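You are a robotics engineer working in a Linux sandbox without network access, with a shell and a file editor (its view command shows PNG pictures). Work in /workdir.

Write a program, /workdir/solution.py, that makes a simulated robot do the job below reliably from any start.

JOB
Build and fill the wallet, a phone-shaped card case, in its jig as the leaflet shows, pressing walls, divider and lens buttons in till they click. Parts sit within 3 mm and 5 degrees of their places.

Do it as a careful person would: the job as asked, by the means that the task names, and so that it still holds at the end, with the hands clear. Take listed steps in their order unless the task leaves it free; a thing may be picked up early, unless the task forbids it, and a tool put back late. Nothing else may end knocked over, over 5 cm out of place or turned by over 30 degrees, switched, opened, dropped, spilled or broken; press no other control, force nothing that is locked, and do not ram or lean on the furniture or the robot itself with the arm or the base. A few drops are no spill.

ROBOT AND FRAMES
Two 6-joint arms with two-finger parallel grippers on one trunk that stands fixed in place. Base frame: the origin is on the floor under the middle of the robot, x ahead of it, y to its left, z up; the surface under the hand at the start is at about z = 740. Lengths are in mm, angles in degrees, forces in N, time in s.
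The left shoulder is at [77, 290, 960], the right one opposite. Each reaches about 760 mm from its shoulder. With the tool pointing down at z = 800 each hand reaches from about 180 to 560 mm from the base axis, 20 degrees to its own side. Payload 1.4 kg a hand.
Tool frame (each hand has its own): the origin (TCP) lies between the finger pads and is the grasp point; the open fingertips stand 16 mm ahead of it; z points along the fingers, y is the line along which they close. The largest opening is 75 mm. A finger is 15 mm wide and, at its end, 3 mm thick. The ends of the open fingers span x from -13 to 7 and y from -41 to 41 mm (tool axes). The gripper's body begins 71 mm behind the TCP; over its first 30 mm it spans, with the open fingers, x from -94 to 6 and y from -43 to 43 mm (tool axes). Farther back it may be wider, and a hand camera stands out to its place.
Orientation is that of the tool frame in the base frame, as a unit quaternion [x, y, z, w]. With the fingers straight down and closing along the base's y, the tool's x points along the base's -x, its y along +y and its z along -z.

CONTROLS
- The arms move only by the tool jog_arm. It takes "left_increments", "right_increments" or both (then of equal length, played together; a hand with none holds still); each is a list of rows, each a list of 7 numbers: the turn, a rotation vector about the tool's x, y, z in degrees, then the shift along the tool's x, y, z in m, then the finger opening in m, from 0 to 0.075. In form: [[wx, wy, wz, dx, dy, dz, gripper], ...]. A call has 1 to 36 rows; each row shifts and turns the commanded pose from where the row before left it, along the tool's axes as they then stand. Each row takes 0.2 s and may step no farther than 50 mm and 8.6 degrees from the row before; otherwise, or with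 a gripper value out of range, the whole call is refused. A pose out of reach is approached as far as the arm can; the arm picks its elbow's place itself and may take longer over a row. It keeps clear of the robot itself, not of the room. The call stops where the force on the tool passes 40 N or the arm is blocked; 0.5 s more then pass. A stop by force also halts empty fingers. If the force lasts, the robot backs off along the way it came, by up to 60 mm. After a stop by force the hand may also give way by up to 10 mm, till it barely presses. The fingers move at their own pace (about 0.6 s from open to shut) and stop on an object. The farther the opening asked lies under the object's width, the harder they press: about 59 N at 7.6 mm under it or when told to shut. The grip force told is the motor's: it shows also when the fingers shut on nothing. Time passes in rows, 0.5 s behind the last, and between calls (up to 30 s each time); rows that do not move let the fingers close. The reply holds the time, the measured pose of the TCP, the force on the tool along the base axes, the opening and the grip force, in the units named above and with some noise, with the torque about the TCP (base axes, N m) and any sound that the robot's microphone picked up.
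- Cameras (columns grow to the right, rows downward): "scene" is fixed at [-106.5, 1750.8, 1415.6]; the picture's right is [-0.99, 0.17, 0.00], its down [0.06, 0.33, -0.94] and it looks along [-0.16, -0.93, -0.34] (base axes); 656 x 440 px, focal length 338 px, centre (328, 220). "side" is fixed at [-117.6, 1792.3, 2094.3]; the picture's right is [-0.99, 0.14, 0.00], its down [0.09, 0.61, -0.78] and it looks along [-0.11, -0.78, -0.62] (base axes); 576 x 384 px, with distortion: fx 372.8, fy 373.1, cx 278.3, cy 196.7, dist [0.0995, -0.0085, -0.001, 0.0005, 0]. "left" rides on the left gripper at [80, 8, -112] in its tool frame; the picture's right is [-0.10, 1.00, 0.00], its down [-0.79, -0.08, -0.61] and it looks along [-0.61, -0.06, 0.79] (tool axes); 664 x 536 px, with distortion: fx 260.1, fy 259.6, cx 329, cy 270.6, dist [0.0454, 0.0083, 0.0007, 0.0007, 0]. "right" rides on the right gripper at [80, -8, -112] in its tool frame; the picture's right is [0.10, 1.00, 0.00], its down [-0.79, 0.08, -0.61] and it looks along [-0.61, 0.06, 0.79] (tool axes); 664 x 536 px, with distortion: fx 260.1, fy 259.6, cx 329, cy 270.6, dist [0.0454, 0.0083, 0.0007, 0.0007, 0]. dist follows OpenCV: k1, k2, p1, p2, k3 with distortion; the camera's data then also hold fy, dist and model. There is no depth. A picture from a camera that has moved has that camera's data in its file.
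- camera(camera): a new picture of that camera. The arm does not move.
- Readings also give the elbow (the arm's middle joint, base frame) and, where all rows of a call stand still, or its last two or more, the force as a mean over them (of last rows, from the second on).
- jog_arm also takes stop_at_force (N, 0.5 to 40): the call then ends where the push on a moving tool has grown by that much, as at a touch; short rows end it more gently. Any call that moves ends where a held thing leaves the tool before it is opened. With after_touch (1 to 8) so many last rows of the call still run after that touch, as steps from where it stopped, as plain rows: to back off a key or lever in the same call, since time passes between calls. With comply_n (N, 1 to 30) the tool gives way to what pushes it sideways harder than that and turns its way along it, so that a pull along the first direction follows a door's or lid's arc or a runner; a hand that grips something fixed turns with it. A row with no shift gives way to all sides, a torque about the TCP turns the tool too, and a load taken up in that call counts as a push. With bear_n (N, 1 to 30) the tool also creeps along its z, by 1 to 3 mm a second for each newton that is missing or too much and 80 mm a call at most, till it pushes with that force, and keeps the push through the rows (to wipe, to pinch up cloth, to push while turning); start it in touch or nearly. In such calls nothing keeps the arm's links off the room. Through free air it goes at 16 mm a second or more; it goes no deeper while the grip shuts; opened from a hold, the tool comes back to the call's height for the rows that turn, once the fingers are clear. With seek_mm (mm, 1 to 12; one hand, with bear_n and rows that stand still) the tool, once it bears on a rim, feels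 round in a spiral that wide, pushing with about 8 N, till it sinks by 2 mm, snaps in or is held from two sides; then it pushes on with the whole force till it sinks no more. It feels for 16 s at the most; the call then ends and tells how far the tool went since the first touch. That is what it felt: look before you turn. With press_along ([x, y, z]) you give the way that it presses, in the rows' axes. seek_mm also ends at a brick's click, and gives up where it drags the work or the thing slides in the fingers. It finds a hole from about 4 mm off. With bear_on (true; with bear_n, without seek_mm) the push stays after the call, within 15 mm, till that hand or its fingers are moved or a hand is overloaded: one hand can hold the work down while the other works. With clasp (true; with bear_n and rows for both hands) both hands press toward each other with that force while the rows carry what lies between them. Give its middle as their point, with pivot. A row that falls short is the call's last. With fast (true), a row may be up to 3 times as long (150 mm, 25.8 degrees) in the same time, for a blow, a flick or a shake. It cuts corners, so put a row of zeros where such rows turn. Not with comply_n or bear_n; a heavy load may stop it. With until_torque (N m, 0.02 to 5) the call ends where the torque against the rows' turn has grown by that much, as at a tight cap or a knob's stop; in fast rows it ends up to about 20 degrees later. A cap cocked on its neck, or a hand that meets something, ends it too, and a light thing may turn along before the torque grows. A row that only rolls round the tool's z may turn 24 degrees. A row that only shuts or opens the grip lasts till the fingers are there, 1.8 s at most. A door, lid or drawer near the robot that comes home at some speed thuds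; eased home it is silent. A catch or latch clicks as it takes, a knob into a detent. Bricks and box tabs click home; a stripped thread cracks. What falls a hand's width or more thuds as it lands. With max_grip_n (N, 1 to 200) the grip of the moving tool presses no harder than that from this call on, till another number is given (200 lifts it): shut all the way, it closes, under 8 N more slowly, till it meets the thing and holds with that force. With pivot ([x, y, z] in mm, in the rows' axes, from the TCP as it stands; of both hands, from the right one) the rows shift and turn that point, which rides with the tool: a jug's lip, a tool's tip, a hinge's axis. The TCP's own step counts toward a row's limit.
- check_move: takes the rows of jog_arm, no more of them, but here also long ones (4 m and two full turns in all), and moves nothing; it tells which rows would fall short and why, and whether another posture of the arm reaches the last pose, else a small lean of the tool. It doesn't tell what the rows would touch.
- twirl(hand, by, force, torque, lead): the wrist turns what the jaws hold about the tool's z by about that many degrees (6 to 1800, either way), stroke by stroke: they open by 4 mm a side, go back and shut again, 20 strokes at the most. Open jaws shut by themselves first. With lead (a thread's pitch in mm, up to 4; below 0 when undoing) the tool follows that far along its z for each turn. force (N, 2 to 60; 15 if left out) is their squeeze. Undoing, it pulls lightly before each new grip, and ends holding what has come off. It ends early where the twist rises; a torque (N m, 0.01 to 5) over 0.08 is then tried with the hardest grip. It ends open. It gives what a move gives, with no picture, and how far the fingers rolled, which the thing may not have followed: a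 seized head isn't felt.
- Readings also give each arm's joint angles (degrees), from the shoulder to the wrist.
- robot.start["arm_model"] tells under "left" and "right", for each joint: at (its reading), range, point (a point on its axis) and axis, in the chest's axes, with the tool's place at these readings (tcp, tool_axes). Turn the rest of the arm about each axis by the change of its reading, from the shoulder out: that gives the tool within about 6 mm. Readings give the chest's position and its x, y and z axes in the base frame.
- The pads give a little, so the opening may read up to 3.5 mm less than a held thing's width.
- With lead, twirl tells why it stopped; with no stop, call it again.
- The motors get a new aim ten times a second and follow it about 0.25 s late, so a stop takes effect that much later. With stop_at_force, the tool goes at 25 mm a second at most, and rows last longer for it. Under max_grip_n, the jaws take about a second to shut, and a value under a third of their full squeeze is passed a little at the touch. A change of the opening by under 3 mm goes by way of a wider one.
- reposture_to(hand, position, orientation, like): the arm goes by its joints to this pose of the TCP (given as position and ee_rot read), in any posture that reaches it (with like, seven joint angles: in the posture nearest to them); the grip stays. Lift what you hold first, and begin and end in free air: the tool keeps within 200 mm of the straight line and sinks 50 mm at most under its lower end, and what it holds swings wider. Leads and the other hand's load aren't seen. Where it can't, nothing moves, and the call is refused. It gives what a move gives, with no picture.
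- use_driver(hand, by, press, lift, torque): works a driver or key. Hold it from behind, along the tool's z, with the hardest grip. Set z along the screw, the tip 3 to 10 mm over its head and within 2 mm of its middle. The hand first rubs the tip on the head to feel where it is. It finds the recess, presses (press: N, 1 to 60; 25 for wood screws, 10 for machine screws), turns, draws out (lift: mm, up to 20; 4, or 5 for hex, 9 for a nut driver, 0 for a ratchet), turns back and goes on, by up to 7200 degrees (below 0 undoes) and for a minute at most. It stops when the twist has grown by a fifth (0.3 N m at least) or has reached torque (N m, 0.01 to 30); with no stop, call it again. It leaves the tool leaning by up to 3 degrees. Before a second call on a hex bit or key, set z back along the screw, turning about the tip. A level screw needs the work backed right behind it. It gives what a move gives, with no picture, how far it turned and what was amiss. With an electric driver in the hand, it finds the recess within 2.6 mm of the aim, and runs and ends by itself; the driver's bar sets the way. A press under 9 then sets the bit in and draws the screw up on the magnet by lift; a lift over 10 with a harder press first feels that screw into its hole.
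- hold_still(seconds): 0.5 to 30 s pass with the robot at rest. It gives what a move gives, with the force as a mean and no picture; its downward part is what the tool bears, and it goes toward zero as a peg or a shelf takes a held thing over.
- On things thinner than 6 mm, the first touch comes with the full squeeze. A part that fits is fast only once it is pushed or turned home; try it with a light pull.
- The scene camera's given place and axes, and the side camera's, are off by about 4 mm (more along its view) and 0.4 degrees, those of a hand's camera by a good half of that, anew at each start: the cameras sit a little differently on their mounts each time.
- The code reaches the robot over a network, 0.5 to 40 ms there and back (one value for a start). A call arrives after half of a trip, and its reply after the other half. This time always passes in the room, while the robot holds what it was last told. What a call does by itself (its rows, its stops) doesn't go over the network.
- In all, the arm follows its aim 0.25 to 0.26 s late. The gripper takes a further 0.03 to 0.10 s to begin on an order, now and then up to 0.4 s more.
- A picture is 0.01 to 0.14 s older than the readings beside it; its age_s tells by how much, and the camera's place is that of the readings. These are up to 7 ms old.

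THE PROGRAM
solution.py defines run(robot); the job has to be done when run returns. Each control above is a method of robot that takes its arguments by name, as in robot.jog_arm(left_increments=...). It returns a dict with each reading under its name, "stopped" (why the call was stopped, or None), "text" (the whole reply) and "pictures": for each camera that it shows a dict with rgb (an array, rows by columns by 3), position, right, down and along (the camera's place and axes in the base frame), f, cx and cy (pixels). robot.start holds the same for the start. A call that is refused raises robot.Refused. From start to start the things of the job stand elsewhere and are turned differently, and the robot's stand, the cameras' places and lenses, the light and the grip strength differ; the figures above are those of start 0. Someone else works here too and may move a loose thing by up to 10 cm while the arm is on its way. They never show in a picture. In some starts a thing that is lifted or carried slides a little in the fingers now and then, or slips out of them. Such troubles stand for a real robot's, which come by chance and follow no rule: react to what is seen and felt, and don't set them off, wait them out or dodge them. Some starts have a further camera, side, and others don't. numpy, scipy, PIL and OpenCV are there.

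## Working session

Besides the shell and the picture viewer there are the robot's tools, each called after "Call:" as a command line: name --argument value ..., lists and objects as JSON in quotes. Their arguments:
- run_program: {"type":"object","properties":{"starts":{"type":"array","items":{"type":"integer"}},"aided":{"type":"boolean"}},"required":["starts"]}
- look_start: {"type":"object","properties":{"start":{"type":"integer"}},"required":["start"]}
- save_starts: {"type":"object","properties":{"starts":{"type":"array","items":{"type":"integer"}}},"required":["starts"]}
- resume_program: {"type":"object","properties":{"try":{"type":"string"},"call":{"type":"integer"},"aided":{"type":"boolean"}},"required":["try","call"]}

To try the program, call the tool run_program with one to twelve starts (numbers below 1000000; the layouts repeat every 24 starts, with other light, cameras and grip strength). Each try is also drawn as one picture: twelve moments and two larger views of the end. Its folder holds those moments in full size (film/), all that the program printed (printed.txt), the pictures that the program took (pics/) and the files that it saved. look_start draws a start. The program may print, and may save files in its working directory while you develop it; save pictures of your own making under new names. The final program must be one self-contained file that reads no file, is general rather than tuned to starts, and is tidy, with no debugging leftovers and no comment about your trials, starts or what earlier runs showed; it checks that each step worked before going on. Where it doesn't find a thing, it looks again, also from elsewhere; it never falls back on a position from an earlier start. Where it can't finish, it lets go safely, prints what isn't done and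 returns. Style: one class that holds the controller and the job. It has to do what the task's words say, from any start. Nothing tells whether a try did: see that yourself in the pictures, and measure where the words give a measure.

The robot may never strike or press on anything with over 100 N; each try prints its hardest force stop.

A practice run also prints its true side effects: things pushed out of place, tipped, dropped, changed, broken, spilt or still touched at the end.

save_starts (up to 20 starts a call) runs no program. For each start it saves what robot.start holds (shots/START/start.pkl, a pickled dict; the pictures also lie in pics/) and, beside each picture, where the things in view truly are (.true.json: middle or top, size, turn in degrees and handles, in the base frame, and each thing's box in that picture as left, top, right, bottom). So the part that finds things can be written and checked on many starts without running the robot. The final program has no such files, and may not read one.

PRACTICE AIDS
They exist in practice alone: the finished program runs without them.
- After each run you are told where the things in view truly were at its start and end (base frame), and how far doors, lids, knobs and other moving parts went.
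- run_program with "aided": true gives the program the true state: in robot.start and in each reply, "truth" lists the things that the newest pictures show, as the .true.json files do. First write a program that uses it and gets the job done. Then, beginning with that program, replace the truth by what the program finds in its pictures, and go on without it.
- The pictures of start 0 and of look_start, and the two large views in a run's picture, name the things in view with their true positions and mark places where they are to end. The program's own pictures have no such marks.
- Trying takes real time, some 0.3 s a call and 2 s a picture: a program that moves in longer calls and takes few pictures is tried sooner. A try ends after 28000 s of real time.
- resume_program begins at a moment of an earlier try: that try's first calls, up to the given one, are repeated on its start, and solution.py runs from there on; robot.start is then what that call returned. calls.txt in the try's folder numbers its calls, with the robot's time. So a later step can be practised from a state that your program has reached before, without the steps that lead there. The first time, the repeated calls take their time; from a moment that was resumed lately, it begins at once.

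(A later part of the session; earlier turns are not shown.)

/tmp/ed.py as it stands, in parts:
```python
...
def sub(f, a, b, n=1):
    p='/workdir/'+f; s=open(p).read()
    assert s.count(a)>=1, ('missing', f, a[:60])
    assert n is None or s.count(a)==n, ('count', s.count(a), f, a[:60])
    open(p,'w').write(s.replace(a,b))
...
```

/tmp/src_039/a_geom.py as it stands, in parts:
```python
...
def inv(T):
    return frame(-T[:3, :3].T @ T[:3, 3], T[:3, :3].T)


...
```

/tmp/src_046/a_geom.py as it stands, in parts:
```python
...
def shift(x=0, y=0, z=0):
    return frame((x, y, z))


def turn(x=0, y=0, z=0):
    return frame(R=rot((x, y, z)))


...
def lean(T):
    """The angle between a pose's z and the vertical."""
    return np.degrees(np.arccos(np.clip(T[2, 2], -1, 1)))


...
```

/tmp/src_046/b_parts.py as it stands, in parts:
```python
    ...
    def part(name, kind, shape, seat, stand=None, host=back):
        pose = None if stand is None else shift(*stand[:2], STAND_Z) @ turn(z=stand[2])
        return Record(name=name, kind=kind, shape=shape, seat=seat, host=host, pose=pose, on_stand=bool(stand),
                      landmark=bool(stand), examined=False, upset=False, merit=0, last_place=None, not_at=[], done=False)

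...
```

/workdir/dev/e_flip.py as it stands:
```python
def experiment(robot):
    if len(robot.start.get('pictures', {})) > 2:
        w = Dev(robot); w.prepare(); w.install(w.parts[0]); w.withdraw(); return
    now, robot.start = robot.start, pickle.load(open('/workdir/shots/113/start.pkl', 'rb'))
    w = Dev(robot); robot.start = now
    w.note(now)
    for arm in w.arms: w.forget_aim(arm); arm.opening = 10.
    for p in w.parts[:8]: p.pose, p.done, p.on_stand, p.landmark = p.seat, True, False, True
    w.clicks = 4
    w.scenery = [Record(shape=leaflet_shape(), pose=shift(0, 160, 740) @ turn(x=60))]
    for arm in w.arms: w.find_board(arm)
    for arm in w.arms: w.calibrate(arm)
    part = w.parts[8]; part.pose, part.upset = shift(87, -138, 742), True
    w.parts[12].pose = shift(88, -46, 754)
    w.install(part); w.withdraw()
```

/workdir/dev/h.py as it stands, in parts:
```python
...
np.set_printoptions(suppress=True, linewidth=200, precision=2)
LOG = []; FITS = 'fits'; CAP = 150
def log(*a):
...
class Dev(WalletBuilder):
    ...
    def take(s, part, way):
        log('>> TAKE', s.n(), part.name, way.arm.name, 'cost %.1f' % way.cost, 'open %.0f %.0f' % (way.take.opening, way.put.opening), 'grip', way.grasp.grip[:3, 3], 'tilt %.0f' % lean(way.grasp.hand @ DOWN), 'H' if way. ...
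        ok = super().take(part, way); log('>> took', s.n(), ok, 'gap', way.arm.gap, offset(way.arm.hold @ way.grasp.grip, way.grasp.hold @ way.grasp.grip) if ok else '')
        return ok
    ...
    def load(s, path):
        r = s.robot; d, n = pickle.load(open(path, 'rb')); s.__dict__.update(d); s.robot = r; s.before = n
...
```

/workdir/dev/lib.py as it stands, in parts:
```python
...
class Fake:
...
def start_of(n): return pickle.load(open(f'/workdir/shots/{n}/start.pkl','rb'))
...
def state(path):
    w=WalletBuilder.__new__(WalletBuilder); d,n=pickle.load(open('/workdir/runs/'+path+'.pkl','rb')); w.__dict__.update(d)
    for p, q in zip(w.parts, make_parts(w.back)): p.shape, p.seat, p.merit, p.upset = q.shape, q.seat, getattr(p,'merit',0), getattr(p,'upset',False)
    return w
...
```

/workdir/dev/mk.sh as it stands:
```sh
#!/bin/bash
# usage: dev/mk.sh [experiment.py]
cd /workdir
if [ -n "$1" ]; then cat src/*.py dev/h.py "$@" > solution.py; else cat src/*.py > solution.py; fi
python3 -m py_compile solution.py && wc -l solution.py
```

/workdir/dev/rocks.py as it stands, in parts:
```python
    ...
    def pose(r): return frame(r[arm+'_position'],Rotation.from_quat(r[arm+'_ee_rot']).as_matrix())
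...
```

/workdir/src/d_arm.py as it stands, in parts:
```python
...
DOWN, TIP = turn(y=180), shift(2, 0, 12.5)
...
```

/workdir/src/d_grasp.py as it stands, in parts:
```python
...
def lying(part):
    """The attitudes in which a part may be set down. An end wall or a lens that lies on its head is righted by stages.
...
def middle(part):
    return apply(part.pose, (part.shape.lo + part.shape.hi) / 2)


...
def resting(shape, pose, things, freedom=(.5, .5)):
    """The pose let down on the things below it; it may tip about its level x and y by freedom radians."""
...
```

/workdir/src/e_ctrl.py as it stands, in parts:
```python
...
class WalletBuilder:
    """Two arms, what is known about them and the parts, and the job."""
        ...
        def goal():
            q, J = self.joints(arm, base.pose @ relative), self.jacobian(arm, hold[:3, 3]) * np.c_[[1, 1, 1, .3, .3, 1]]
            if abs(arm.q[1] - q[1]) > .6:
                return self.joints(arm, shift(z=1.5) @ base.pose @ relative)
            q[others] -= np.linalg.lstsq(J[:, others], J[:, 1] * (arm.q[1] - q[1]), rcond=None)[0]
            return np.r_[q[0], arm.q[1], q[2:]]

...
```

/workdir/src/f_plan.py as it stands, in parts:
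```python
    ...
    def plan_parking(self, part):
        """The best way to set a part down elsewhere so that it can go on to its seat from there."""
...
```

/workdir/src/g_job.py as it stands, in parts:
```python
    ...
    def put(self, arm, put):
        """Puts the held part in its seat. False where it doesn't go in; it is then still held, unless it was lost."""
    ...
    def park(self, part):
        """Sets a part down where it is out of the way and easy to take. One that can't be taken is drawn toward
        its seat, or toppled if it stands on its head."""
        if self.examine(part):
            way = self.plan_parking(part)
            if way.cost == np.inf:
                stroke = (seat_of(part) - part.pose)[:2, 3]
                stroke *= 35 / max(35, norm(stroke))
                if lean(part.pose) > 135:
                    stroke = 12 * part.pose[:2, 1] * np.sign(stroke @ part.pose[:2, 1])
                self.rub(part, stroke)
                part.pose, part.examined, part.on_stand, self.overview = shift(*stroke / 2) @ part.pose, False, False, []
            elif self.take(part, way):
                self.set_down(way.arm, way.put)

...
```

```bash
cd /workdir; sed -n 95,166p src/f_plan.py; sed -n 20,75p src/d_grasp.py; grep -n "TABLE_EDGE =" src/*.py; cat > /tmp/t3.py <<'E'
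import sys
exec(open('/workdir/dev/poses.py').read().split("if __name__")[0])
W0=WalletBuilder(Fake(start_of(113)))
w=state('045_start97/k8'); part=w.parts[8]; part.upset=True
w.errors[:2]=425,-95
for p in w.parts[12:]: p.pose=None
V=pickle.load(open('/tmp/v113.pkl','rb'))
ks,(views,pose)=list(V.items())[-1]
print(w.board.shape.lo,w.board.shape.hi)
for ang in (0,180):
  for dx,dy in ((0,0),(0,-12),(0,-25),(0,-40)):
    part.pose=resting(part.shape,shift(88+dx,-148+dy,750)@turn(z=ang)@turn(x=180),[w.board],(0,0))
    t=time.time(); way=w.plan_parking(part); print(ang,dx,dy,middle(part),'%.1f %.1fs'%(way.cost,time.time()-t),flush=True)
E
time python3 /tmp/t3.py
```

```text
        options = []
        for x, angle, tilt in itertools.product((350, 420), (-40, -20, 0, 20, 40), (-20, 0, 20)):
            pose = inv(self.board_pose()) @ shift(x, 0, 830) @ turn(y=-tilt) @ turn(z=angle) @ level
            options.append((self.strain(arm, pose @ hands[0]) + self.strain(self.other(arm), pose @ hands[1])
                            + (angle / 40) ** 2 + (tilt / 20) ** 2, pose))
        return min(options, key=lambda option: option[0])

    def plan_hand_over(self, part, goals):
        """The best way for one arm to take a part and for the other to take it over and put it at one of the goals."""
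        best = Record(cost=np.inf)
        for arm in self.arms if part.kind == 'strip' else ():
            lists = []
            for hand, choose, poses in ((arm, self.best_taking, self.takings), (self.other(arm), self.best_putting, self.puttings)):
                found = [(g, poses(part, hand, g, *[goals] * (hand is not arm))) for g in grasps(part)]
                found = sorted([(g, p) for g, p in found if p], key=lambda f: f[0].cost + f[1][0][0])[:30]
                lists.append([(g, choose(part, g, p)) for g, p in found])
            pairs = [(first.cost + take.cost + second.cost + put.cost + 6, first, take, second, put)
                     for (first, take), (second, put) in itertools.product(*lists)]
            for cost, first, take, second, put in sorted(pairs, key=lambda pair: pair[0]):
                if cost + 1 >= best.cost:
                    break
                for spin in spins(part):
                    turned = Record(**{**vars(second), 'grip': spin @ second.grip, 'hold': second.hold @ inv(spin)})
                    more, pose = self.meeting(arm, first, turned)
                    if cost + more < best.cost:
                        best = Record(cost=cost + more, arm=arm, grasp=first, take=take, second=turned, meeting=pose,
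                                      put=Record(**{**vars(put), 'goal': put.goal @ inv(spin)}))
        return best

    def plan_to_seat(self, part):
        way = self.plan(part, [seat_of(part)])
        return way if way.cost < 25 else min(way, self.plan_hand_over(part, [seat_of(part)]), key=lambda w: w.cost)

    def spots(self, part, attitudes):
        """Free, level places near both arms where a part could be set down, some for each of these attitudes."""
        pitch, grid = 3., level_grid((-330, 330), (-240, 130), 3., BOARD_Z)
        ground = heights(grid.reshape(-1, 3), self.things(part) + self.scenery).reshape(grid.shape[:2]).astype(np.float32)
        base = apply(self.board_pose(), grid)
        level = (cv2.morphologyEx(ground, cv2.MORPH_GRADIENT, np.ones((3, 3))) < .5) & (ground < BOARD_Z + .5)
        level &= (base[..., 0] > 215) & ((np.abs(grid[..., 0]) > 100) | (np.abs(grid[..., 1]) > 55))
        free = cv2.distanceTransform(np.pad(level, 1).astype(np.uint8), cv2.DIST_L2, 3)[1:-1, 1:-1] * pitch
        order = np.argsort(norm(base[..., :2] - (370, 0)).ravel() - 4 * np.minimum(free, 25).ravel())
        order = order[free.ravel()[order] > 8][::3]
        found = []
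        for attitude in attitudes:
            pose, taken = frame(R=attitude[:3, :3]) @ shift(*-(part.shape.lo + part.shape.hi) / 2), []
            outline = apply(pose, part.shape.points[::3])[:, :2]
            for place in grid.reshape(-1, 3)[order]:
                i, j = np.clip(((outline + place[:2] - grid[0, 0, :2]) / pitch).round().astype(int), 0, (219, 123)).T
                if free[j, i].min() > 8 and all(norm(place - other) > 90 for other in taken):
                    taken.append(place)
                    found.append(resting(part.shape, shift(*place) @ pose, [self.board], (.5 * (part.kind == 'end' and lean(attitude) < 5), 0)))
                if len(taken) == 2:
                    break
        return found

    def plan_parking(self, part):
        """The best way to set a part down elsewhere so that it can go on to its seat from there."""
        spots, here, best = self.spots(part, lying(part)), (part.pose, part.on_stand), Record(cost=np.inf)
        for _ in range(10):
            way = self.plan(part, spots)
            if way.cost >= best.cost:
                break
            spots = [spot for spot in spots if not any(near(spot @ spin, way.put.goal, 60, 10) for spin in spins(part))]
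            part.pose, part.on_stand = way.put.goal, False
            onward = self.plan_to_seat(part).cost
            part.pose, part.on_stand = here
            way.cost += min(onward, 60)
            best = min(best, way, key=lambda w: w.cost)
            if onward < 25:
                break
        return best
    """The turns that leave a part as it was."""
    return [turn(z=angle) for angle in range(0, 360, {'strip': 180, 'lens': 15}.get(part.kind, 360))]


def lying(part):
    """The attitudes in which a part may be set down. An end wall or a lens that lies on its head is righted by stages.
    The wall also stands on its outer face. The lens falls on its side when it is turned far enough off its head, and
    it also rests askew on the rims of its head and its peg."""
    rolls = (0, 90) if part.kind == 'strip' else (0,)
    if part.kind == 'end' and lean(part.pose) > 55:
        rolls = (90, 100) if lean(part.pose) > 135 else (10, 20)
    if part.kind == 'lens' and lean(part.pose) > 35:
        rolls = (105,) if lean(part.pose) > 135 else (0, 48)
    return [turn(z=angle) @ turn(x=roll) for roll in rolls for angle in range(0, 360, 30)]


def pinches(part):
    """Where the fingertips may hold a part, as (grip, width, cost). The grip is a frame at the fingers' ends, with
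    y along their closing and z back toward the hand."""
    if part.kind == 'insert':
        found = [(shift(0, y, 2.8) @ turn(z=90), 36.1, abs(y) / 8) for y in (-16, -8, 0, 8)] + [(shift(-2, 0, 2.8), 58.1, .5)]
    elif part.kind == 'pin':
        found = [(shift(z=.1), 10, 0)]
    elif part.kind == 'sim':
        found = [(shift(z=.1), 15, 0), (shift(z=.1) @ turn(z=90), 25, 4.5)]
    elif part.kind == 'card':
        found = [(shift(x, 0, .1), 54, abs(x) / 8) for x in (-15, 0, 15)]
    elif part.kind == 'cover':
        found = [(shift(56, 0, 5.5) @ turn(z=90), 26, 0), (shift(56, 0, 5.5), 54, 1)]
    elif part.kind == 'lens':
        found = [(shift(z=5) @ turn(x=180) if lean(part.pose) > 135 else shift(z=2), 16.9, 0)]
    elif part.kind == 'end' and lean(part.pose) > 55:
        grip = shift(0, 20, 6.3) @ turn(x=180) if lean(part.pose) > 135 else shift(0, 15, WALL_HEIGHT / 2) @ turn(x=-90)
        found = [(shift(x) @ grip @ turn(z=90), WALL, 0) for x in (-34.35, 34.35)]
    else:
        half, (inner, top) = part.shape.hi[0], SHELF if 'grey' in part.name else (WALL / 2, part.shape.hi[2])
        found = [(shift(x, (inner - WALL / 2) / 2, z), inner + WALL / 2, (x / 14) ** 2 + z / 2)
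                 for x in np.arange(-40, 41, 8) if abs(x) < half - 12 for z in (2.2, top / 2 + .1)]
        if part.kind == 'strip':
            found += [(shift(x, 0, top / 2) @ turn(x=90) @ shift(z=.7 - WALL / 2), top, abs(x) / 30)
                      for x in ((-48, -14, 14, 48) if half > 50 else (-24, -18, 18, 24))]
    both_ways = part.kind not in ('strip', 'lens')
    return [(grip @ turn(z=flip), width, cost) for grip, width, cost in found
            for flip in (0, 180) if not flip or both_ways or abs(grip[2, 2]) < .5]


def leaning(tilt):
    """The tool's pose in a grip; tilt leans the hand toward its camera. The fingers' lowest corner is level with the grip."""
    x, sin, cos = (PAD - 3) * np.tanh(tilt / 12), np.sin(np.radians(tilt)), np.cos(np.radians(tilt))
    return shift(z=3 * cos + PAD * abs(sin) - x * sin) @ turn(y=-tilt) @ DOWN @ shift(-x, 0, 3 - FINGER_END)


def grasps(part):
    """All ways to hold a part; hold is its pose in the tool's frame."""
    tilts = np.r_[-120, -105, np.arange(-90, 91, 7.5), 105, 120] if part.kind == 'lens' else np.arange(-37.5, 46, 7.5)
    return [Record(grip=grip, hand=leaning(tilt), hold=inv(grip @ leaning(tilt)), width=width, cost=cost)
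src/b_parts.py:7:TABLE_EDGE = -222.
[-309.7 -124.2  740. ] [309.7 124.2 754. ]
0 0 0 [  88.   -158.05  745.1 ] inf 0.7s
0 0 -12 [  88.   -170.05  745.1 ] inf 0.7s
0 0 -25 [  88.   -183.05  745.1 ] inf 0.7s
0 0 -40 [  88.   -198.05  745.1 ] inf 0.7s
180 0 0 [  88.   -137.95  745.1 ] inf 0.9s
180 0 -12 [  88.   -149.95  745.1 ] 73.0 4.1s
180 0 -25 [  88.   -162.95  745.1 ] 71.2 3.5s
180 0 -40 [  88.   -177.95  745.1 ] 71.1 3.7s
real	0m15.661s
user	0m15.669s
sys	0m0.134s
```

View /workdir/runs/049_start113/pics/514_right.png

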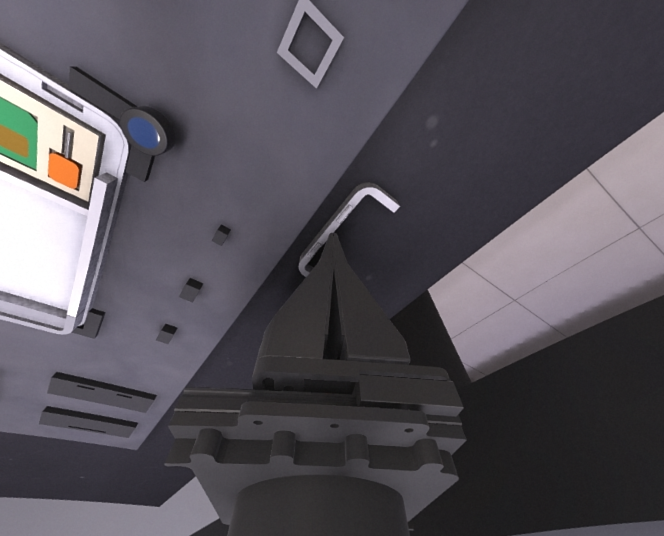

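```bash
cd /workdir; cat > /tmp/ed1.py <<'E'
exec(open('dev/ed.py').read())
sub('src/d_grasp.py',"""def lying(part):
    \"\"\"The attitudes in which a part may be set down. An end wall or a lens that lies on its head is righted by stages.
    The wall also stands on its outer face. The lens falls on its side when it is turned far enough off its head, and
    it also rests askew on the rims of its head and its peg.\"\"\"
    rolls = (0, 90) if part.kind == 'strip' else (0,)
""","""def lying(part):
    \"\"\"The attitudes in which a part may be set down. An end wall or a lens that lies on its head is righted by stages.
    The wall is swung till its arms point away from the robot, and then stood on its outer face. The lens falls on its
    side when it is turned far enough off its head, and it also rests askew on the rims of its head and its peg.\"\"\"
    rolls = (0, 90) if part.kind == 'strip' else (0,)
    if part.kind == 'end' and lean(part.pose) > 135 and part.pose[1, 1] < SWUNG:
        return [turn(z=angle) @ turn(x=180) for angle in range(120, 241, 30)]
""")
E
python3 /tmp/ed1.py; cat > /tmp/t3.py <<'E'
import sys
exec(open('/workdir/dev/poses.py').read().split("if __name__")[0])
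W0=WalletBuilder(Fake(start_of(113)))
w=state('045_start97/k8'); part=w.parts[8]; part.upset=True
w.errors[:2]=425,-95
for p in w.parts[12:]: p.pose=None
def planned(part):
    t=time.time(); way=w.plan_parking(part)
    print('   park %.1f'%way.cost,'%.0f s'%(time.time()-t),end='')
    if way.cost<np.inf: print('   ',way.arm.name,'take lean %.0f'%lean(way.take.pose@DOWN),'put lean %.0f'%lean(way.put.goal@inv(way.grasp.hold)@DOWN),way.put.goal[:3,3].round(),'roll %.0f'%lean(way.put.goal),'arms',way.put.goal[:3,1].round(2),end='')
    print(flush=True); return way
g=lying.__globals__
if sys.argv[1]=='a':
  g['SWUNG']=-2
  for ang in (0,45,90,135,225,270,315):
    part.pose=resting(part.shape,shift(130,-80,770)@turn(z=ang)@turn(x=180),[w.board],(0,0)); print(ang,part.pose[:3,1].round(2),end=''); planned(part)
else:
  g['SWUNG']=.3
  part.pose=resting(part.shape,shift(88,-148,750)@turn(x=180),[w.board],(0,0))
  for k in range(4):
    way=planned(part)
    if way.cost==np.inf: break
    part.pose=resting(part.shape,way.put.goal,[w.board],(0,0))
    if lean(part.pose)<30: break
E
dev/mk.sh; python3 /tmp/t3.py a > /tmp/a.txt 2>&1 & python3 /tmp/t3.py b > /tmp/b.txt 2>&1; wait; cat /tmp/a.txt /tmp/b.txt
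```

```text
2160 solution.py
0 [ 0. -1.  0.]   park 73.7 3 s    left take lean 32 put lean 50 [-124.  -66.  753.] roll 100 arms [ 0.17 -0.    0.98]
45 [ 0.71 -0.71  0.  ]   park 71.3 3 s    right take lean 38 put lean 42 [-17. -94. 753.] roll 100 arms [0.09 0.15 0.98]
90 [ 1. -0.  0.]   park 70.8 5 s    right take lean 30 put lean 50 [-97. -94. 753.] roll 100 arms [-0.09  0.15  0.98]
135 [0.71 0.71 0.  ]   park 71.0 3 s    right take lean 30 put lean 50 [-97. -94. 753.] roll 100 arms [-0.09  0.15  0.98]
225 [-0.71  0.71  0.  ]   park 72.3 4 s    right take lean 30 put lean 50 [-15. -85. 753.] roll 100 arms [0.   0.17 0.98]
270 [-1.  0.  0.]   park 70.9 4 s    right take lean 30 put lean 50 [-15. -85. 753.] roll 100 arms [0.   0.17 0.98]
315 [-0.71 -0.71  0.  ]   park 70.1 3 s    right take lean 38 put lean 42 [-17. -94. 753.] roll 100 arms [0.09 0.15 0.98]
   park 62.8 3 s    right take lean 0 put lean 0 [ -83. -174.  748.] roll 180 arms [0.5  0.87 0.  ]
   park 71.0 4 s    right take lean 30 put lean 50 [-97. -94. 753.] roll 100 arms [-0.09  0.15  0.98]
   park 20.2 2 s    left take lean 40 put lean 40 [-101.  -71.  752.] roll 20 arms [-0.47 -0.81  0.34]
```

```bash
cd /workdir; cat > /tmp/ed1.py <<'E'
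exec(open('dev/ed.py').read())
sub('src/d_grasp.py',"""    The wall is swung till its arms point away from the robot, and then stood on its outer face. The lens falls on its
    side when it is turned far enough off its head, and it also rests askew on the rims of its head and its peg.\"\"\"
    rolls = (0, 90) if part.kind == 'strip' else (0,)
    if part.kind == 'end' and lean(part.pose) > 135 and part.pose[1, 1] < SWUNG:
        return [turn(z=angle) @ turn(x=180) for angle in range(120, 241, 30)]
""","""    The wall also stands on its outer face. The lens falls on its side when it is turned far enough off its head, and
    it also rests askew on the rims of its head and its peg.\"\"\"
    rolls = (0, 90) if part.kind == 'strip' else (0,)
""")
sub('src/f_plan.py',"""    def plan_parking(self, part):
        \"\"\"The best way to set a part down elsewhere so that it can go on to its seat from there.\"\"\"
        spots, here, best = self.spots(part, lying(part)),""","""    def plan_parking(self, part, attitudes):
        \"\"\"The best way to set a part down elsewhere so that it can go on to its seat from there.\"\"\"
        spots, here, best = self.spots(part, attitudes),""")
sub('src/g_job.py',"""            way = self.plan_parking(part)
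""","""            way = self.plan_parking(part, lying(part))
            if way.cost == np.inf and part.kind == 'end' and lean(part.pose) > 135:    # first to where it can be tipped
                way = self.plan_parking(part, [turn(z=angle) @ turn(x=180) for angle in range(120, 241, 30)])
""")
E
python3 /tmp/ed1.py; grep -n "plan_parking" src/*.py dev/h.py; sed -i 's/CAP = 150/CAP = 190/' dev/h.py; dev/mk.sh; cp solution.py /tmp/sol_050.py; dev/mk.sh dev/e_flip.py
```

```text
src/f_plan.py:151:    def plan_parking(self, part, attitudes):
src/g_job.py:430:            way = self.plan_parking(part, lying(part))
src/g_job.py:432:                way = self.plan_parking(part, [turn(z=angle) @ turn(x=180) for angle in range(120, 241, 30)])
2160 solution.py
2302 solution.py
```

Call:
resume_program --try "046_start113" --call 441

```text
start 113: the program ran to its end; ended at 1029 s after 127 calls; force stops 0; side effects: none; picture: runs/050_start113/film.png
truly, at the start (base frame, mm): sim pocket insert middle [509.0, -95.0, 759.0], turned 0.0 degrees; red sim card middle [337.0, -40.0, 756.0], turned -90.0 degrees; green sim card middle [337.0, -95.0, 756.0], turned -90.0 degrees; orange eject pin middle [337.0, -153.0, 757.0], turned -90.0 degrees; yellow travel card middle [333.0, -345.0, 756.0], turned -90.0 degrees; purple travel card middle [413.0, -345.0, 756.0], turned -90.0 degrees; blue wallet cover middle [505.0, -298.0, 761.0], turned -90.0 degrees; long wall strip middle [282.0, 133.0, 745.0], turned 101.0 degrees; long wall strip middle [433.0, -145.0, 759.0], turned -109.0 degrees; white end wall middle [290.0, -183.0, 749.0], turned 180.0 degrees; grey end wall middle [337.0, 102.0, 758.0], turned -8.0 degrees; divider strip middle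 [388.0, 4.0, 753.0], turned -93.0 degrees; black lens button middle [257.0, -393.0, 745.0], turned -158.0 degrees; black lens button middle [379.0, -183.0, 758.0], turned 36.0 degrees; slotted wallet back middle [425.0, -95.0, 751.0], turned -90.0 degrees; wallet parts board middle [425.0, -95.0, 748.0], turned -90.0 degrees
truly, at the end (base frame, mm): sim pocket insert middle [425.0, -150.0, 754.0], turned -90.0 degrees; red sim card middle [441.0, -148.0, 756.0], turned -90.0 degrees; green sim card middle [422.0, -148.0, 756.0], turned -89.0 degrees; orange eject pin middle [405.0, -148.0, 757.0], turned -90.0 degrees; yellow travel card middle [333.0, -346.0, 756.0], turned -90.0 degrees; purple travel card middle [413.0, -346.0, 756.0], turned -90.0 degrees; blue wallet cover middle [505.0, -299.0, 761.0], turned -90.0 degrees; long wall strip middle [459.0, -96.0, 756.0], turned 90.0 degrees; long wall strip middle [390.0, -96.0, 756.0], turned -90.0 degrees; white end wall middle [425.0, -163.0, 756.0], turned -90.0 degrees; grey end wall middle [425.0, -29.0, 756.0], turned -90.0 degrees; divider strip middle [425.0, -127.0, 755.0], turned -90.0 degrees; black lens button middle [257.0, -393.0, 745.0], turned -158.0 degrees; black lens button middle [379.0, -183.0, 758.0], turned 36.0 degrees; wallet parts board middle [425.0, -96.0, 748.0], turned -90.0 degrees; slotted wallet back middle [425.0, -96.0, 751.0], turned -90.0 degrees
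calls 127 real 209 s in calls 179 s
```

```bash
cd /workdir; dev/mk.sh; grep -n '^>> ' runs/050_start113/live.txt | cut -c1-200 | head -70; tail -3 runs/050_start113/live.txt | cut -c1-250
```

```text
2160 solution.py
12:>> calib 13 None [ 3.41 -0.28 -1.78  0.08 -0.04 -0.15]
18:>> calib 18 None [-1.87 -1.14  2.06  0.03 -0.12 -0.17]
24:>> find 23 white end wall 2 0.88/0.71 lean 180 [  88. -148.  745.] 
25:>> PARK 23 white end wall
26:>> TAKE 23 white end wall right cost 62.9 open 17 13 grip [34.35 20.    6.3 ] tilt 0 
40:>> measure 33 True changed [-0.07 -0.01  0.14 -0.24  0.05  0.25]
41:>> took 33 True gap 3.4 [-0.33 -0.01 -0.13 -0.24  0.57  0.24]
45:>> measure 36 True changed [-0.03 -0.07  0.02 -0.05  0.02 -0.02]
50:>> land 36 39 Fz 4.0 clicks 4 0 [-0.13  0.48  0.52]
59:>> find 47 white end wall 2 1.07/0.79 lean 180 [ -75. -165.  745.] 
60:>> PARK 47 white end wall
61:>> TAKE 47 white end wall right cost 71.1 open 17 13 grip [-34.35  20.     6.3 ] tilt 30 
76:>> measure 58 True changed [ 0.08 -0.05  0.11 -0.25 -0.01  0.06]
77:>> took 58 True gap 3.4 [ 0.33 -0.05  0.64 -0.25  0.29  0.06]
81:>> measure 60 True changed [ 0.11  0.03  0.05 -0.14 -0.04  0.  ]
87:>> land 60 64 Fz 2.2 clicks 4 0 [ 0.26 -0.89 -0.14]
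95:>> find 71 white end wall 2 0.85/0.77 lean 90 [-90. -89. 761.] 
96:>> PARK 71 white end wall
97:>> TAKE 71 white end wall left cost 18.2 open 17 13 grip [34.35 15.    3.9 ] tilt 30 
112:>> measure 82 True changed [-0.1  -0.05  0.03  0.1  -0.    0.05]
113:>> took 82 True gap 3.4 [ 0.17 -0.05 -0.27  0.1   0.41  0.05]
117:>> measure 84 True changed [-0.22  0.04 -0.07 -0.12 -0.04  0.29]
123:>> land 84 88 Fz 2.1 clicks 4 0 [-0.93  0.95 -1.22]
131:>> find 95 white end wall 2 0.89/0.73 lean 6 [-106.  -82.  753.] 
132:>> TAKE 95 white end wall right cost 7.6 open 17 13 grip [0. 0. 4.] tilt 8 
147:>> measure 106 True changed [ 0.19 -0.1  -0.01 -0.09  0.09  0.06]
148:>> took 106 True gap 3.4 [-0.25 -0.1  -0.02 -0.09  0.49  0.06]
156:>> measure 111 True True False changed [ 0.02  0.07 -0.   -0.03  0.02  0.04]
159:>> follow 112 back [-0.04 -0.13  0.09]
170:>> land 112 121 Fz 2.2 clicks 4 0 [-0.49 -0.56 -2.03]
172:>>    at [-0.43 -0.31 -1.78 -0.02 -0.03  0.09]
174:>> follow 122 back [ 0.04 -0.21  0.05]
179:>> DONE 126 white end wall  clock 1025.6
126 jog r 7  tip [ 77.41  -0.65 788.  ] F [ 0.2 -0.6 -1.6] gap 13.4 0.1 
>> DONE 126 white end wall  clock 1025.6
127 jog r 13  tip [ 247.83 -171.79  947.36] F [ 1.5 -0.5  1.9] gap 13.4 0.0 
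```

```bash
cd /workdir; cmp solution.py /tmp/sol_050.py && echo tidy; rm -rf /tmp/src_051; cp -r src /tmp/src_051; grep -nE "open\(|pickle|truth|print\(|log\(|import " solution.py; python3 -m pyflakes solution.py 2>&1 | head
```

```text
tidy
10:import itertools
11:from types import SimpleNamespace as Record
13:import cv2
14:import numpy as np
15:from numpy.linalg import inv
16:from scipy.optimize import linprog
17:from scipy.spatial.distance import cdist
18:from scipy.spatial.transform import Rotation
482:    reaches = (*np.geomspace(first, 1.2, int(2 + 2.4 * np.log(first))), 1.2)
517:    logs = np.log(np.maximum(rgb, 0) + 10)
648:    bright = merged(comparisons, [seen.tones[..., 0] > np.log(115) for seen in comparisons], grid).clip(0, 1)
2151:            print('A move was refused:', refusal)
2156:        print('Not done: ' + ', '.join(missing) if missing else 'The wallet is built and filled.')
python3.13: No module named pyflakes
```

Call:
run_program --starts '[118,122,137,120,121,123,124,125]'

```text
start 118: the program ran to its end; ended at 1511 s after 813 calls; force stops 0; side effects: none; picture: runs/051_start118/film.png
truly, at the start (base frame, mm): sim pocket insert middle [509.0, 5.0, 759.0], turned 0.0 degrees; red sim card middle [337.0, 60.0, 756.0], turned -90.0 degrees; green sim card middle [337.0, 5.0, 756.0], turned -90.0 degrees; orange eject pin middle [337.0, -53.0, 757.0], turned -90.0 degrees; yellow travel card middle [333.0, -245.0, 756.0], turned -90.0 degrees; purple travel card middle [413.0, -245.0, 756.0], turned -90.0 degrees; blue wallet cover middle [505.0, -198.0, 761.0], turned -90.0 degrees; long wall strip middle [556.0, 237.0, 751.0], turned 65.0 degrees; long wall strip middle [398.0, -19.0, 757.0], turned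 -126.0 degrees; white end wall middle [273.0, 60.0, 748.0], turned 64.0 degrees; grey end wall middle [294.0, 227.0, 751.0], turned 79.0 degrees; divider strip middle [353.0, 120.0, 753.0], turned 67.0 degrees; black lens button middle [368.0, -346.0, 745.0], turned 84.0 degrees; black lens button middle [257.0, 5.0, 745.0], turned 23.0 degrees; slotted wallet back middle [425.0, 5.0, 751.0], turned -90.0 degrees; wallet parts board middle [425.0, 5.0, 748.0], turned -90.0 degrees
truly, at the end (base frame, mm): sim pocket insert middle [425.0, -49.0, 754.0], turned -90.0 degrees; red sim card middle [442.0, -48.0, 756.0], turned -90.0 degrees; green sim card middle [423.0, -47.0, 756.0], turned -90.0 degrees; yellow travel card middle [425.0, 21.0, 754.0], turned -90.0 degrees; purple travel card middle [426.0, 22.0, 755.0], turned -91.0 degrees; blue wallet cover middle [425.0, 5.0, 765.0], turned -90.0 degrees; long wall strip middle [459.0, 5.0, 756.0], turned -90.0 degrees; long wall strip middle [391.0, 5.0, 756.0], turned -90.0 degrees; white end wall middle [425.0, -62.0, 756.0], turned -90.0 degrees; grey end wall middle [425.0, 72.0, 756.0], turned -90.0 degrees; divider strip middle [425.0, -26.0, 755.0], turned 90.0 degrees; black lens button middle [437.0, -51.0, 771.0], turned -81.0 degrees; black lens button middle [413.0, -51.0, 771.0], turned 7.0 degrees; slotted wallet back middle [425.0, 5.0, 751.0], turned -90.0 degrees; wallet parts board middle [425.0, 5.0, 748.0], turned -90.0 degrees
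The wallet is built and filled.

start 122: the program ran to its end; ended at 1767 s after 1010 calls; force stops 0; side effects: none; picture: runs/051_start122/film.png
truly, at the start (base frame, mm): sim pocket insert middle [609.0, -95.0, 759.0], turned 0.0 degrees; red sim card middle [437.0, -40.0, 756.0], turned -90.0 degrees; green sim card middle [437.0, -95.0, 756.0], turned -90.0 degrees; orange eject pin middle [437.0, -153.0, 757.0], turned -90.0 degrees; yellow travel card middle [433.0, -345.0, 756.0], turned -90.0 degrees; purple travel card middle [513.0, -345.0, 756.0], turned -90.0 degrees; blue wallet cover middle [605.0, -298.0, 761.0], turned -90.0 degrees; long wall strip middle [435.0, 91.0, 758.0], turned 76.0 degrees; long wall strip middle [494.0, 242.0, 750.0], turned 51.0 degrees; white end wall middle [579.0, 146.0, 755.0], turned -179.0 degrees; grey end wall middle [353.0, -80.0, 744.0], turned 45.0 degrees; divider strip middle [659.0, -165.0, 749.0], turned -180.0 degrees; black lens button middle [481.0, -147.0, 755.0], turned -99.0 degrees; black lens button middle [607.0, 33.0, 754.0], turned 171.0 degrees; slotted wallet back middle [525.0, -95.0, 751.0], turned -90.0 degrees; wallet parts board middle [525.0, -95.0, 748.0], turned -90.0 degrees
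truly, at the end (base frame, mm): sim pocket insert middle [525.0, -149.0, 754.0], turned -90.0 degrees; yellow travel card middle [524.0, -78.0, 754.0], turned -90.0 degrees; purple travel card middle [524.0, -78.0, 755.0], turned -90.0 degrees; blue wallet cover middle [524.0, -96.0, 765.0], turned -90.0 degrees; long wall strip middle [559.0, -95.0, 756.0], turned 90.0 degrees; long wall strip middle [490.0, -95.0, 756.0], turned -90.0 degrees; white end wall middle [525.0, -162.0, 756.0], turned -90.0 degrees; grey end wall middle [525.0, -28.0, 756.0], turned -90.0 degrees; divider strip middle [525.0, -126.0, 755.0], turned 90.0 degrees; black lens button middle [512.0, -152.0, 771.0], turned -105.0 degrees; black lens button middle [536.0, -152.0, 771.0], turned 170.0 degrees; wallet parts board middle [525.0, -95.0, 748.0], turned -90.0 degrees; slotted wallet back middle [525.0, -95.0, 751.0], turned -90.0 degrees
The wallet is built and filled.

start 137: the program ran to its end; ended at 1169 s after 639 calls; force stops 0; side effects: none; picture: runs/051_start137/film.png
truly, at the start (base frame, mm): sim pocket insert middle [509.0, -95.0, 759.0], turned 0.0 degrees; red sim card middle [337.0, -40.0, 756.0], turned -90.0 degrees; green sim card middle [337.0, -95.0, 756.0], turned -90.0 degrees; orange eject pin middle [337.0, -153.0, 757.0], turned -90.0 degrees; yellow travel card middle [333.0, -345.0, 756.0], turned -90.0 degrees; purple travel card middle [413.0, -345.0, 756.0], turned -90.0 degrees; blue wallet cover middle [505.0, -298.0, 761.0], turned -90.0 degrees; long wall strip middle [282.0, 133.0, 745.0], turned 101.0 degrees; long wall strip middle [433.0, -145.0, 759.0], turned -109.0 degrees; white end wall middle [290.0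, -183.0, 749.0], turned 180.0 degrees; grey end wall middle [337.0, 102.0, 758.0], turned -8.0 degrees; divider strip middle [388.0, 4.0, 753.0], turned -93.0 degrees; black lens button middle [257.0, -393.0, 745.0], turned -158.0 degrees; black lens button middle [379.0, -183.0, 758.0], turned 36.0 degrees; slotted wallet back middle [425.0, -95.0, 751.0], turned -90.0 degrees; wallet parts board middle [425.0, -95.0, 748.0], turned -90.0 degrees
truly, at the end (base frame, mm): sim pocket insert middle [426.0, -149.0, 754.0], turned -90.0 degrees; purple travel card middle [425.0, -78.0, 755.0], turned -90.0 degrees; blue wallet cover middle [425.0, -96.0, 765.0], turned -90.0 degrees; long wall strip middle [459.0, -95.0, 756.0], turned 90.0 degrees; long wall strip middle [391.0, -95.0, 756.0], turned -90.0 degrees; white end wall middle [425.0, -162.0, 756.0], turned -90.0 degrees; grey end wall middle [425.0, -28.0, 756.0], turned -90.0 degrees; black lens button middle [437.0, -152.0, 771.0], turned -83.0 degrees; black lens button middle [413.0, -152.0, 771.0], turned 81.0 degrees; wallet parts board middle [425.0, -95.0, 748.0], turned -90.0 degrees; slotted wallet back middle [425.0, -95.0, 751.0], turned -90.0 degrees
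The wallet is built and filled.

start 120: the program ran to its end; ended at 1362 s after 746 calls; force stops 0; side effects: none; picture: runs/051_start120/film.png
truly, at the start (base frame, mm): sim pocket insert middle [609.0, 55.0, 759.0], turned 0.0 degrees; red sim card middle [437.0, 110.0, 756.0], turned -90.0 degrees; green sim card middle [437.0, 55.0, 756.0], turned -90.0 degrees; orange eject pin middle [437.0, -3.0, 757.0], turned -90.0 degrees; yellow travel card middle [433.0, -195.0, 756.0], turned -90.0 degrees; purple travel card middle [513.0, -195.0, 756.0], turned -90.0 degrees; blue wallet cover middle [605.0, -148.0, 761.0], turned -90.0 degrees; long wall strip middle [405.0, 284.0, 754.0], turned -141.0 degrees; long wall strip middle [543.0, -10.0, 757.0], turned 52.0 degrees; white end wall middle [486.0, 387.0, 750.0], turned 121.0 degrees; grey end wall middle [597.0, 148.0, 754.0], turned -73.0 degrees; divider strip middle [411.0, 195.0, 754.0], turned -36.0 degrees; black lens button middle [325.0, -186.0, 745.0], turned 103.0 degrees; black lens button middle [352.0, -83.0, 745.0], turned 85.0 degrees; slotted wallet back middle [525.0, 55.0, 751.0], turned -90.0 degrees; wallet parts board middle [525.0, 55.0, 748.0], turned -90.0 degrees
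truly, at the end (base frame, mm): sim pocket insert middle [525.0, 0.0, 754.0], turned -90.0 degrees; red sim card middle [542.0, 2.0, 756.0], turned -90.0 degrees; green sim card middle [523.0, 2.0, 756.0], turned -90.0 degrees; yellow travel card middle [526.0, 72.0, 754.0], turned -90.0 degrees; purple travel card middle [526.0, 70.0, 755.0], turned -90.0 degrees; blue wallet cover middle [525.0, 54.0, 765.0], turned -90.0 degrees; long wall strip middle [559.0, 54.0, 756.0], turned -90.0 degrees; long wall strip middle [491.0, 54.0, 756.0], turned 90.0 degrees; white end wall middle [525.0, -13.0, 756.0], turned -90.0 degrees; grey end wall middle [525.0, 122.0, 756.0], turned -90.0 degrees; divider strip middle [525.0, 23.0, 755.0], turned -90.0 degrees; black lens button middle [513.0, -2.0, 771.0], turned 132.0 degrees; black lens button middle [537.0, -2.0, 771.0], turned 71.0 degrees; slotted wallet back middle [525.0, 54.0, 751.0], turned -90.0 degrees
The wallet is built and filled.

start 121: the program ran to its end; ended at 1459 s after 784 calls; force stops 0; side effects: none; picture: runs/051_start121/film.png
truly, at the start (base frame, mm): sim pocket insert middle [509.0, -95.0, 759.0], turned 0.0 degrees; red sim card middle [337.0, -40.0, 756.0], turned -90.0 degrees; green sim card middle [337.0, -95.0, 756.0], turned -90.0 degrees; orange eject pin middle [337.0, -153.0, 757.0], turned -90.0 degrees; yellow travel card middle [333.0, -345.0, 756.0], turned -90.0 degrees; purple travel card middle [413.0, -345.0, 756.0], turned -90.0 degrees; blue wallet cover middle [505.0, -298.0, 761.0], turned -90.0 degrees; long wall strip middle [451.0, -127.0, 759.0], turned -76.0 degrees; long wall strip middle [465.0, 21.0, 754.0], turned -91.0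 degrees; white end wall middle [540.0, 150.0, 755.0], turned 132.0 degrees; grey end wall middle [547.0, -21.0, 753.0], turned 97.0 degrees; divider strip middle [404.0, 38.0, 753.0], turned 54.0 degrees; black lens button middle [404.0, -191.0, 754.0], turned -107.0 degrees; black lens button middle [352.0, -270.0, 754.0], turned -46.0 degrees; slotted wallet back middle [425.0, -95.0, 751.0], turned -90.0 degrees; wallet parts board middle [425.0, -95.0, 748.0], turned -90.0 degrees
truly, at the end (base frame, mm): sim pocket insert middle [425.0, -150.0, 754.0], turned -90.0 degrees; red sim card middle [441.0, -148.0, 756.0], turned -90.0 degrees; green sim card middle [423.0, -148.0, 756.0], turned -90.0 degrees; yellow travel card middle [424.0, -78.0, 754.0], turned -90.0 degrees; purple travel card middle [425.0, -79.0, 755.0], turned -90.0 degrees; blue wallet cover middle [425.0, -96.0, 765.0], turned -90.0 degrees; long wall strip middle [391.0, -96.0, 756.0], turned 90.0 degrees; long wall strip middle [459.0, -96.0, 756.0], turned 90.0 degrees; white end wall middle [425.0, -163.0, 756.0], turned -90.0 degrees; grey end wall middle [425.0, -29.0, 756.0], turned -90.0 degrees; black lens button middle [436.0, -152.0, 771.0], turned 88.0 degrees; black lens button middle [412.0, -152.0, 771.0], turned -16.0 degrees; wallet parts board middle [425.0, -95.0, 748.0], turned -90.0 degrees; slotted wallet back middle [425.0, -96.0, 751.0], turned -90.0 degrees
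The wallet is built and filled.

start 123: the program ran to its end; ended at 1169 s after 625 calls; force stops 0; side effects: none; picture: runs/051_start123/film.png
truly, at the start (base frame, mm): sim pocket insert middle [459.0, -45.0, 759.0], turned 0.0 degrees; red sim card middle [287.0, 10.0, 756.0], turned -90.0 degrees; green sim card middle [287.0, -45.0, 756.0], turned -90.0 degrees; orange eject pin middle [287.0, -103.0, 757.0], turned -90.0 degrees; yellow travel card middle [283.0, -295.0, 756.0], turned -90.0 degrees; purple travel card middle [363.0, -295.0, 756.0], turned -90.0 degrees; blue wallet cover middle [455.0, -248.0, 761.0], turned -90.0 degrees; long wall strip middle [229.0, 49.0, 751.0], turned -175.0 degrees; long wall strip middle [407.0, 278.0, 751.0], turned -54.0 degrees; white end wall middle [465.0, 31.0, 753.0], turned -130.0 degrees; grey end wall middle [229.0, -92.0, 748.0], turned -51.0 degrees; divider strip middle [479.0, 261.0, 753.0], turned 159.0 degrees; black lens button middle [217.0, -207.0, 745.0], turned 160.0 degrees; black lens button middle [347.0, -410.0, 745.0], turned -74.0 degrees; slotted wallet back middle [375.0, -45.0, 751.0], turned -90.0 degrees; wallet parts board middle [375.0, -45.0, 748.0], turned -90.0 degrees
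truly, at the end (base frame, mm): sim pocket insert middle [374.0, -99.0, 754.0], turned -90.0 degrees; yellow travel card middle [376.0, -27.0, 754.0], turned -90.0 degrees; purple travel card middle [375.0, -27.0, 755.0], turned -91.0 degrees; blue wallet cover middle [375.0, -46.0, 765.0], turned -91.0 degrees; long wall strip middle [341.0, -45.0, 756.0], turned -90.0 degrees; white end wall middle [375.0, -112.0, 756.0], turned -91.0 degrees; grey end wall middle [375.0, 22.0, 756.0], turned -90.0 degrees; black lens button middle [362.0, -102.0, 771.0], turned -156.0 degrees; black lens button middle [386.0, -102.0, 771.0], turned -14.0 degrees; wallet parts board middle [375.0, -45.0, 748.0], turned -90.0 degrees; slotted wallet back middle [375.0, -45.0, 751.0], turned -90.0 degrees
The wallet is built and filled.

start 124: the program ran to its end; ended at 7045 s after 4030 calls; force stops 0; side effects: none; picture: runs/051_start124/film.png
truly, at the start (base frame, mm): sim pocket insert middle [609.0, -95.0, 759.0], turned 0.0 degrees; red sim card middle [437.0, -40.0, 756.0], turned -90.0 degrees; green sim card middle [437.0, -95.0, 756.0], turned -90.0 degrees; orange eject pin middle [437.0, -152.0, 757.0], turned -90.0 degrees; yellow travel card middle [433.0, -345.0, 756.0], turned -90.0 degrees; purple travel card middle [513.0, -345.0, 756.0], turned -90.0 degrees; blue wallet cover middle [605.0, -298.0, 761.0], turned -90.0 degrees; long wall strip middle [412.0, 41.0, 753.0], turned -167.0 degrees; long wall strip middle [363.0, -62.0, 750.0], turned -165.0 degrees; white end wall middle [544.0, 134.0, 757.0], turned -145.0 degrees; grey end wall middle [575.0, 227.0, 751.0], turned -169.0 degrees; divider strip middle [560.0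, -125.0, 758.0], turned 15.0 degrees; black lens button middle [457.0, -461.0, 745.0], turned 114.0 degrees; black lens button middle [673.0, 20.0, 745.0], turned 76.0 degrees; slotted wallet back middle [525.0, -95.0, 751.0], turned -90.0 degrees; wallet parts board middle [525.0, -95.0, 748.0], turned -90.0 degrees
truly, at the end (base frame, mm): sim pocket insert middle [526.0, -148.0, 754.0], turned -90.0 degrees; red sim card middle [543.0, -146.0, 756.0], turned -91.0 degrees; green sim card middle [525.0, -147.0, 756.0], turned -90.0 degrees; yellow travel card middle [527.0, -77.0, 754.0], turned -90.0 degrees; purple travel card middle [527.0, -76.0, 755.0], turned -90.0 degrees; blue wallet cover middle [527.0, -93.0, 765.0], turned -90.0 degrees; long wall strip middle [561.0, -94.0, 756.0], turned -90.0 degrees; long wall strip middle [492.0, -94.0, 756.0], turned 90.0 degrees; white end wall middle [527.0, -161.0, 756.0], turned -90.0 degrees; grey end wall middle [526.0, -26.0, 756.0], turned -90.0 degrees; divider strip middle [526.0, -125.0, 755.0], turned 90.0 degrees; black lens button middle [515.0, -149.0, 771.0], turned 132.0 degrees; black lens button middle [539.0, -149.0, 771.0], turned 61.0 degrees; wallet parts board middle [526.0, -94.0, 748.0], turned -90.0 degrees; slotted wallet back middle [526.0, -94.0, 751.0], turned -90.0 degrees
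Not done: a part that popped loose, a part that popped loose

start 125: the program ran to its end; ended at 927 s after 429 calls; force stops 0; side effects: none; picture: runs/051_start125/film.png
truly, at the start (base frame, mm): sim pocket insert middle [459.0, -45.0, 759.0], turned 0.0 degrees; red sim card middle [287.0, 10.0, 756.0], turned -90.0 degrees; green sim card middle [287.0, -45.0, 756.0], turned -90.0 degrees; orange eject pin middle [287.0, -103.0, 757.0], turned -90.0 degrees; yellow travel card middle [283.0, -295.0, 756.0], turned -90.0 degrees; purple travel card middle [363.0, -295.0, 756.0], turned -90.0 degrees; blue wallet cover middle [455.0, -248.0, 761.0], turned -90.0 degrees; long wall strip middle [219.0, 239.0, 750.0], turned -5.0 degrees; long wall strip middle [394.0, 115.0, 757.0], turned -135.0 degrees; white end wall middle [356.0, -52.0, 758.0], turned -85.0 degrees; grey end wall middle [345.0, 245.0, 754.0], turned 138.0 degrees; divider strip middle [204.0, -23.0, 744.0], turned 80.0 degrees; black lens button middle [313.0, 88.0, 754.0], turned 151.0 degrees; black lens button middle [308.0, 49.0, 754.0], turned 68.0 degrees; slotted wallet back middle [375.0, -45.0, 751.0], turned -90.0 degrees; wallet parts board middle [375.0, -45.0, 748.0], turned -90.0 degrees
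truly, at the end (base frame, mm): sim pocket insert middle [375.0, -100.0, 754.0], turned -90.0 degrees; red sim card middle [392.0, -98.0, 756.0], turned -90.0 degrees; green sim card middle [373.0, -98.0, 756.0], turned -90.0 degrees; orange eject pin middle [353.0, -99.0, 760.0], turned -90.0 degrees; yellow travel card middle [282.0, -294.0, 756.0], turned -94.0 degrees; purple travel card middle [363.0, -295.0, 756.0], turned -90.0 degrees; blue wallet cover middle [455.0, -248.0, 761.0], turned -90.0 degrees; long wall strip middle [218.0, 239.0, 750.0], turned -5.0 degrees; long wall strip middle [393.0, 115.0, 757.0], turned -135.0 degrees; white end wall middle [356.0, -53.0, 758.0], turned -85.0 degrees; grey end wall middle [345.0, 245.0, 754.0], turned 138.0 degrees; divider strip middle [204.0, -23.0, 744.0], turned 80.0 degrees; black lens button middle [313.0, 88.0, 754.0], turned 151.0 degrees; black lens button middle [308.0, 49.0, 754.0], turned 68.0 degrees; wallet parts board middle [375.0, -45.0, 748.0], turned -90.0 degrees; slotted wallet back middle [375.0, -45.0, 751.0], turned -90.0 degrees
Not done: eject pin, divider, far long wall, near long wall, grey end wall, white end wall, yellow card, purple card, cover, far lens, near lens
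```

```bash
cd /workdir; cmp solution.py /tmp/sol_050.py && echo tidy; for s in 124 125; do ls runs/051_start$s; tail -4 runs/051_start$s/calls.txt | cut -c1-200; done; grep -ciE "pop" runs/051_start*/calls.txt; grep -ciE "thud" runs/051_start*/calls.txt
```

```text
tidy
calls.txt
film
film.png
pics
printed.txt
solution.py
4027 7037.2 s jog_arm
4028 7038.1 s jog_arm
4029 7040.1 s jog_arm
4030 7044.6 s jog_arm
calls.txt
film
film.png
pics
printed.txt
solution.py
426 916.9 s jog_arm
427 920.4 s jog_arm
428 920.4 s camera
429 926.6 s jog_arm
runs/051_start118/calls.txt:0
runs/051_start120/calls.txt:0
runs/051_start121/calls.txt:0
runs/051_start122/calls.txt:0
runs/051_start123/calls.txt:0
runs/051_start124/calls.txt:0
runs/051_start125/calls.txt:0
runs/051_start137/calls.txt:0
runs/051_start118/calls.txt:0
runs/051_start120/calls.txt:0
runs/051_start121/calls.txt:0
runs/051_start122/calls.txt:0
runs/051_start123/calls.txt:0
runs/051_start124/calls.txt:0
runs/051_start125/calls.txt:0
runs/051_start137/calls.txt:0
```

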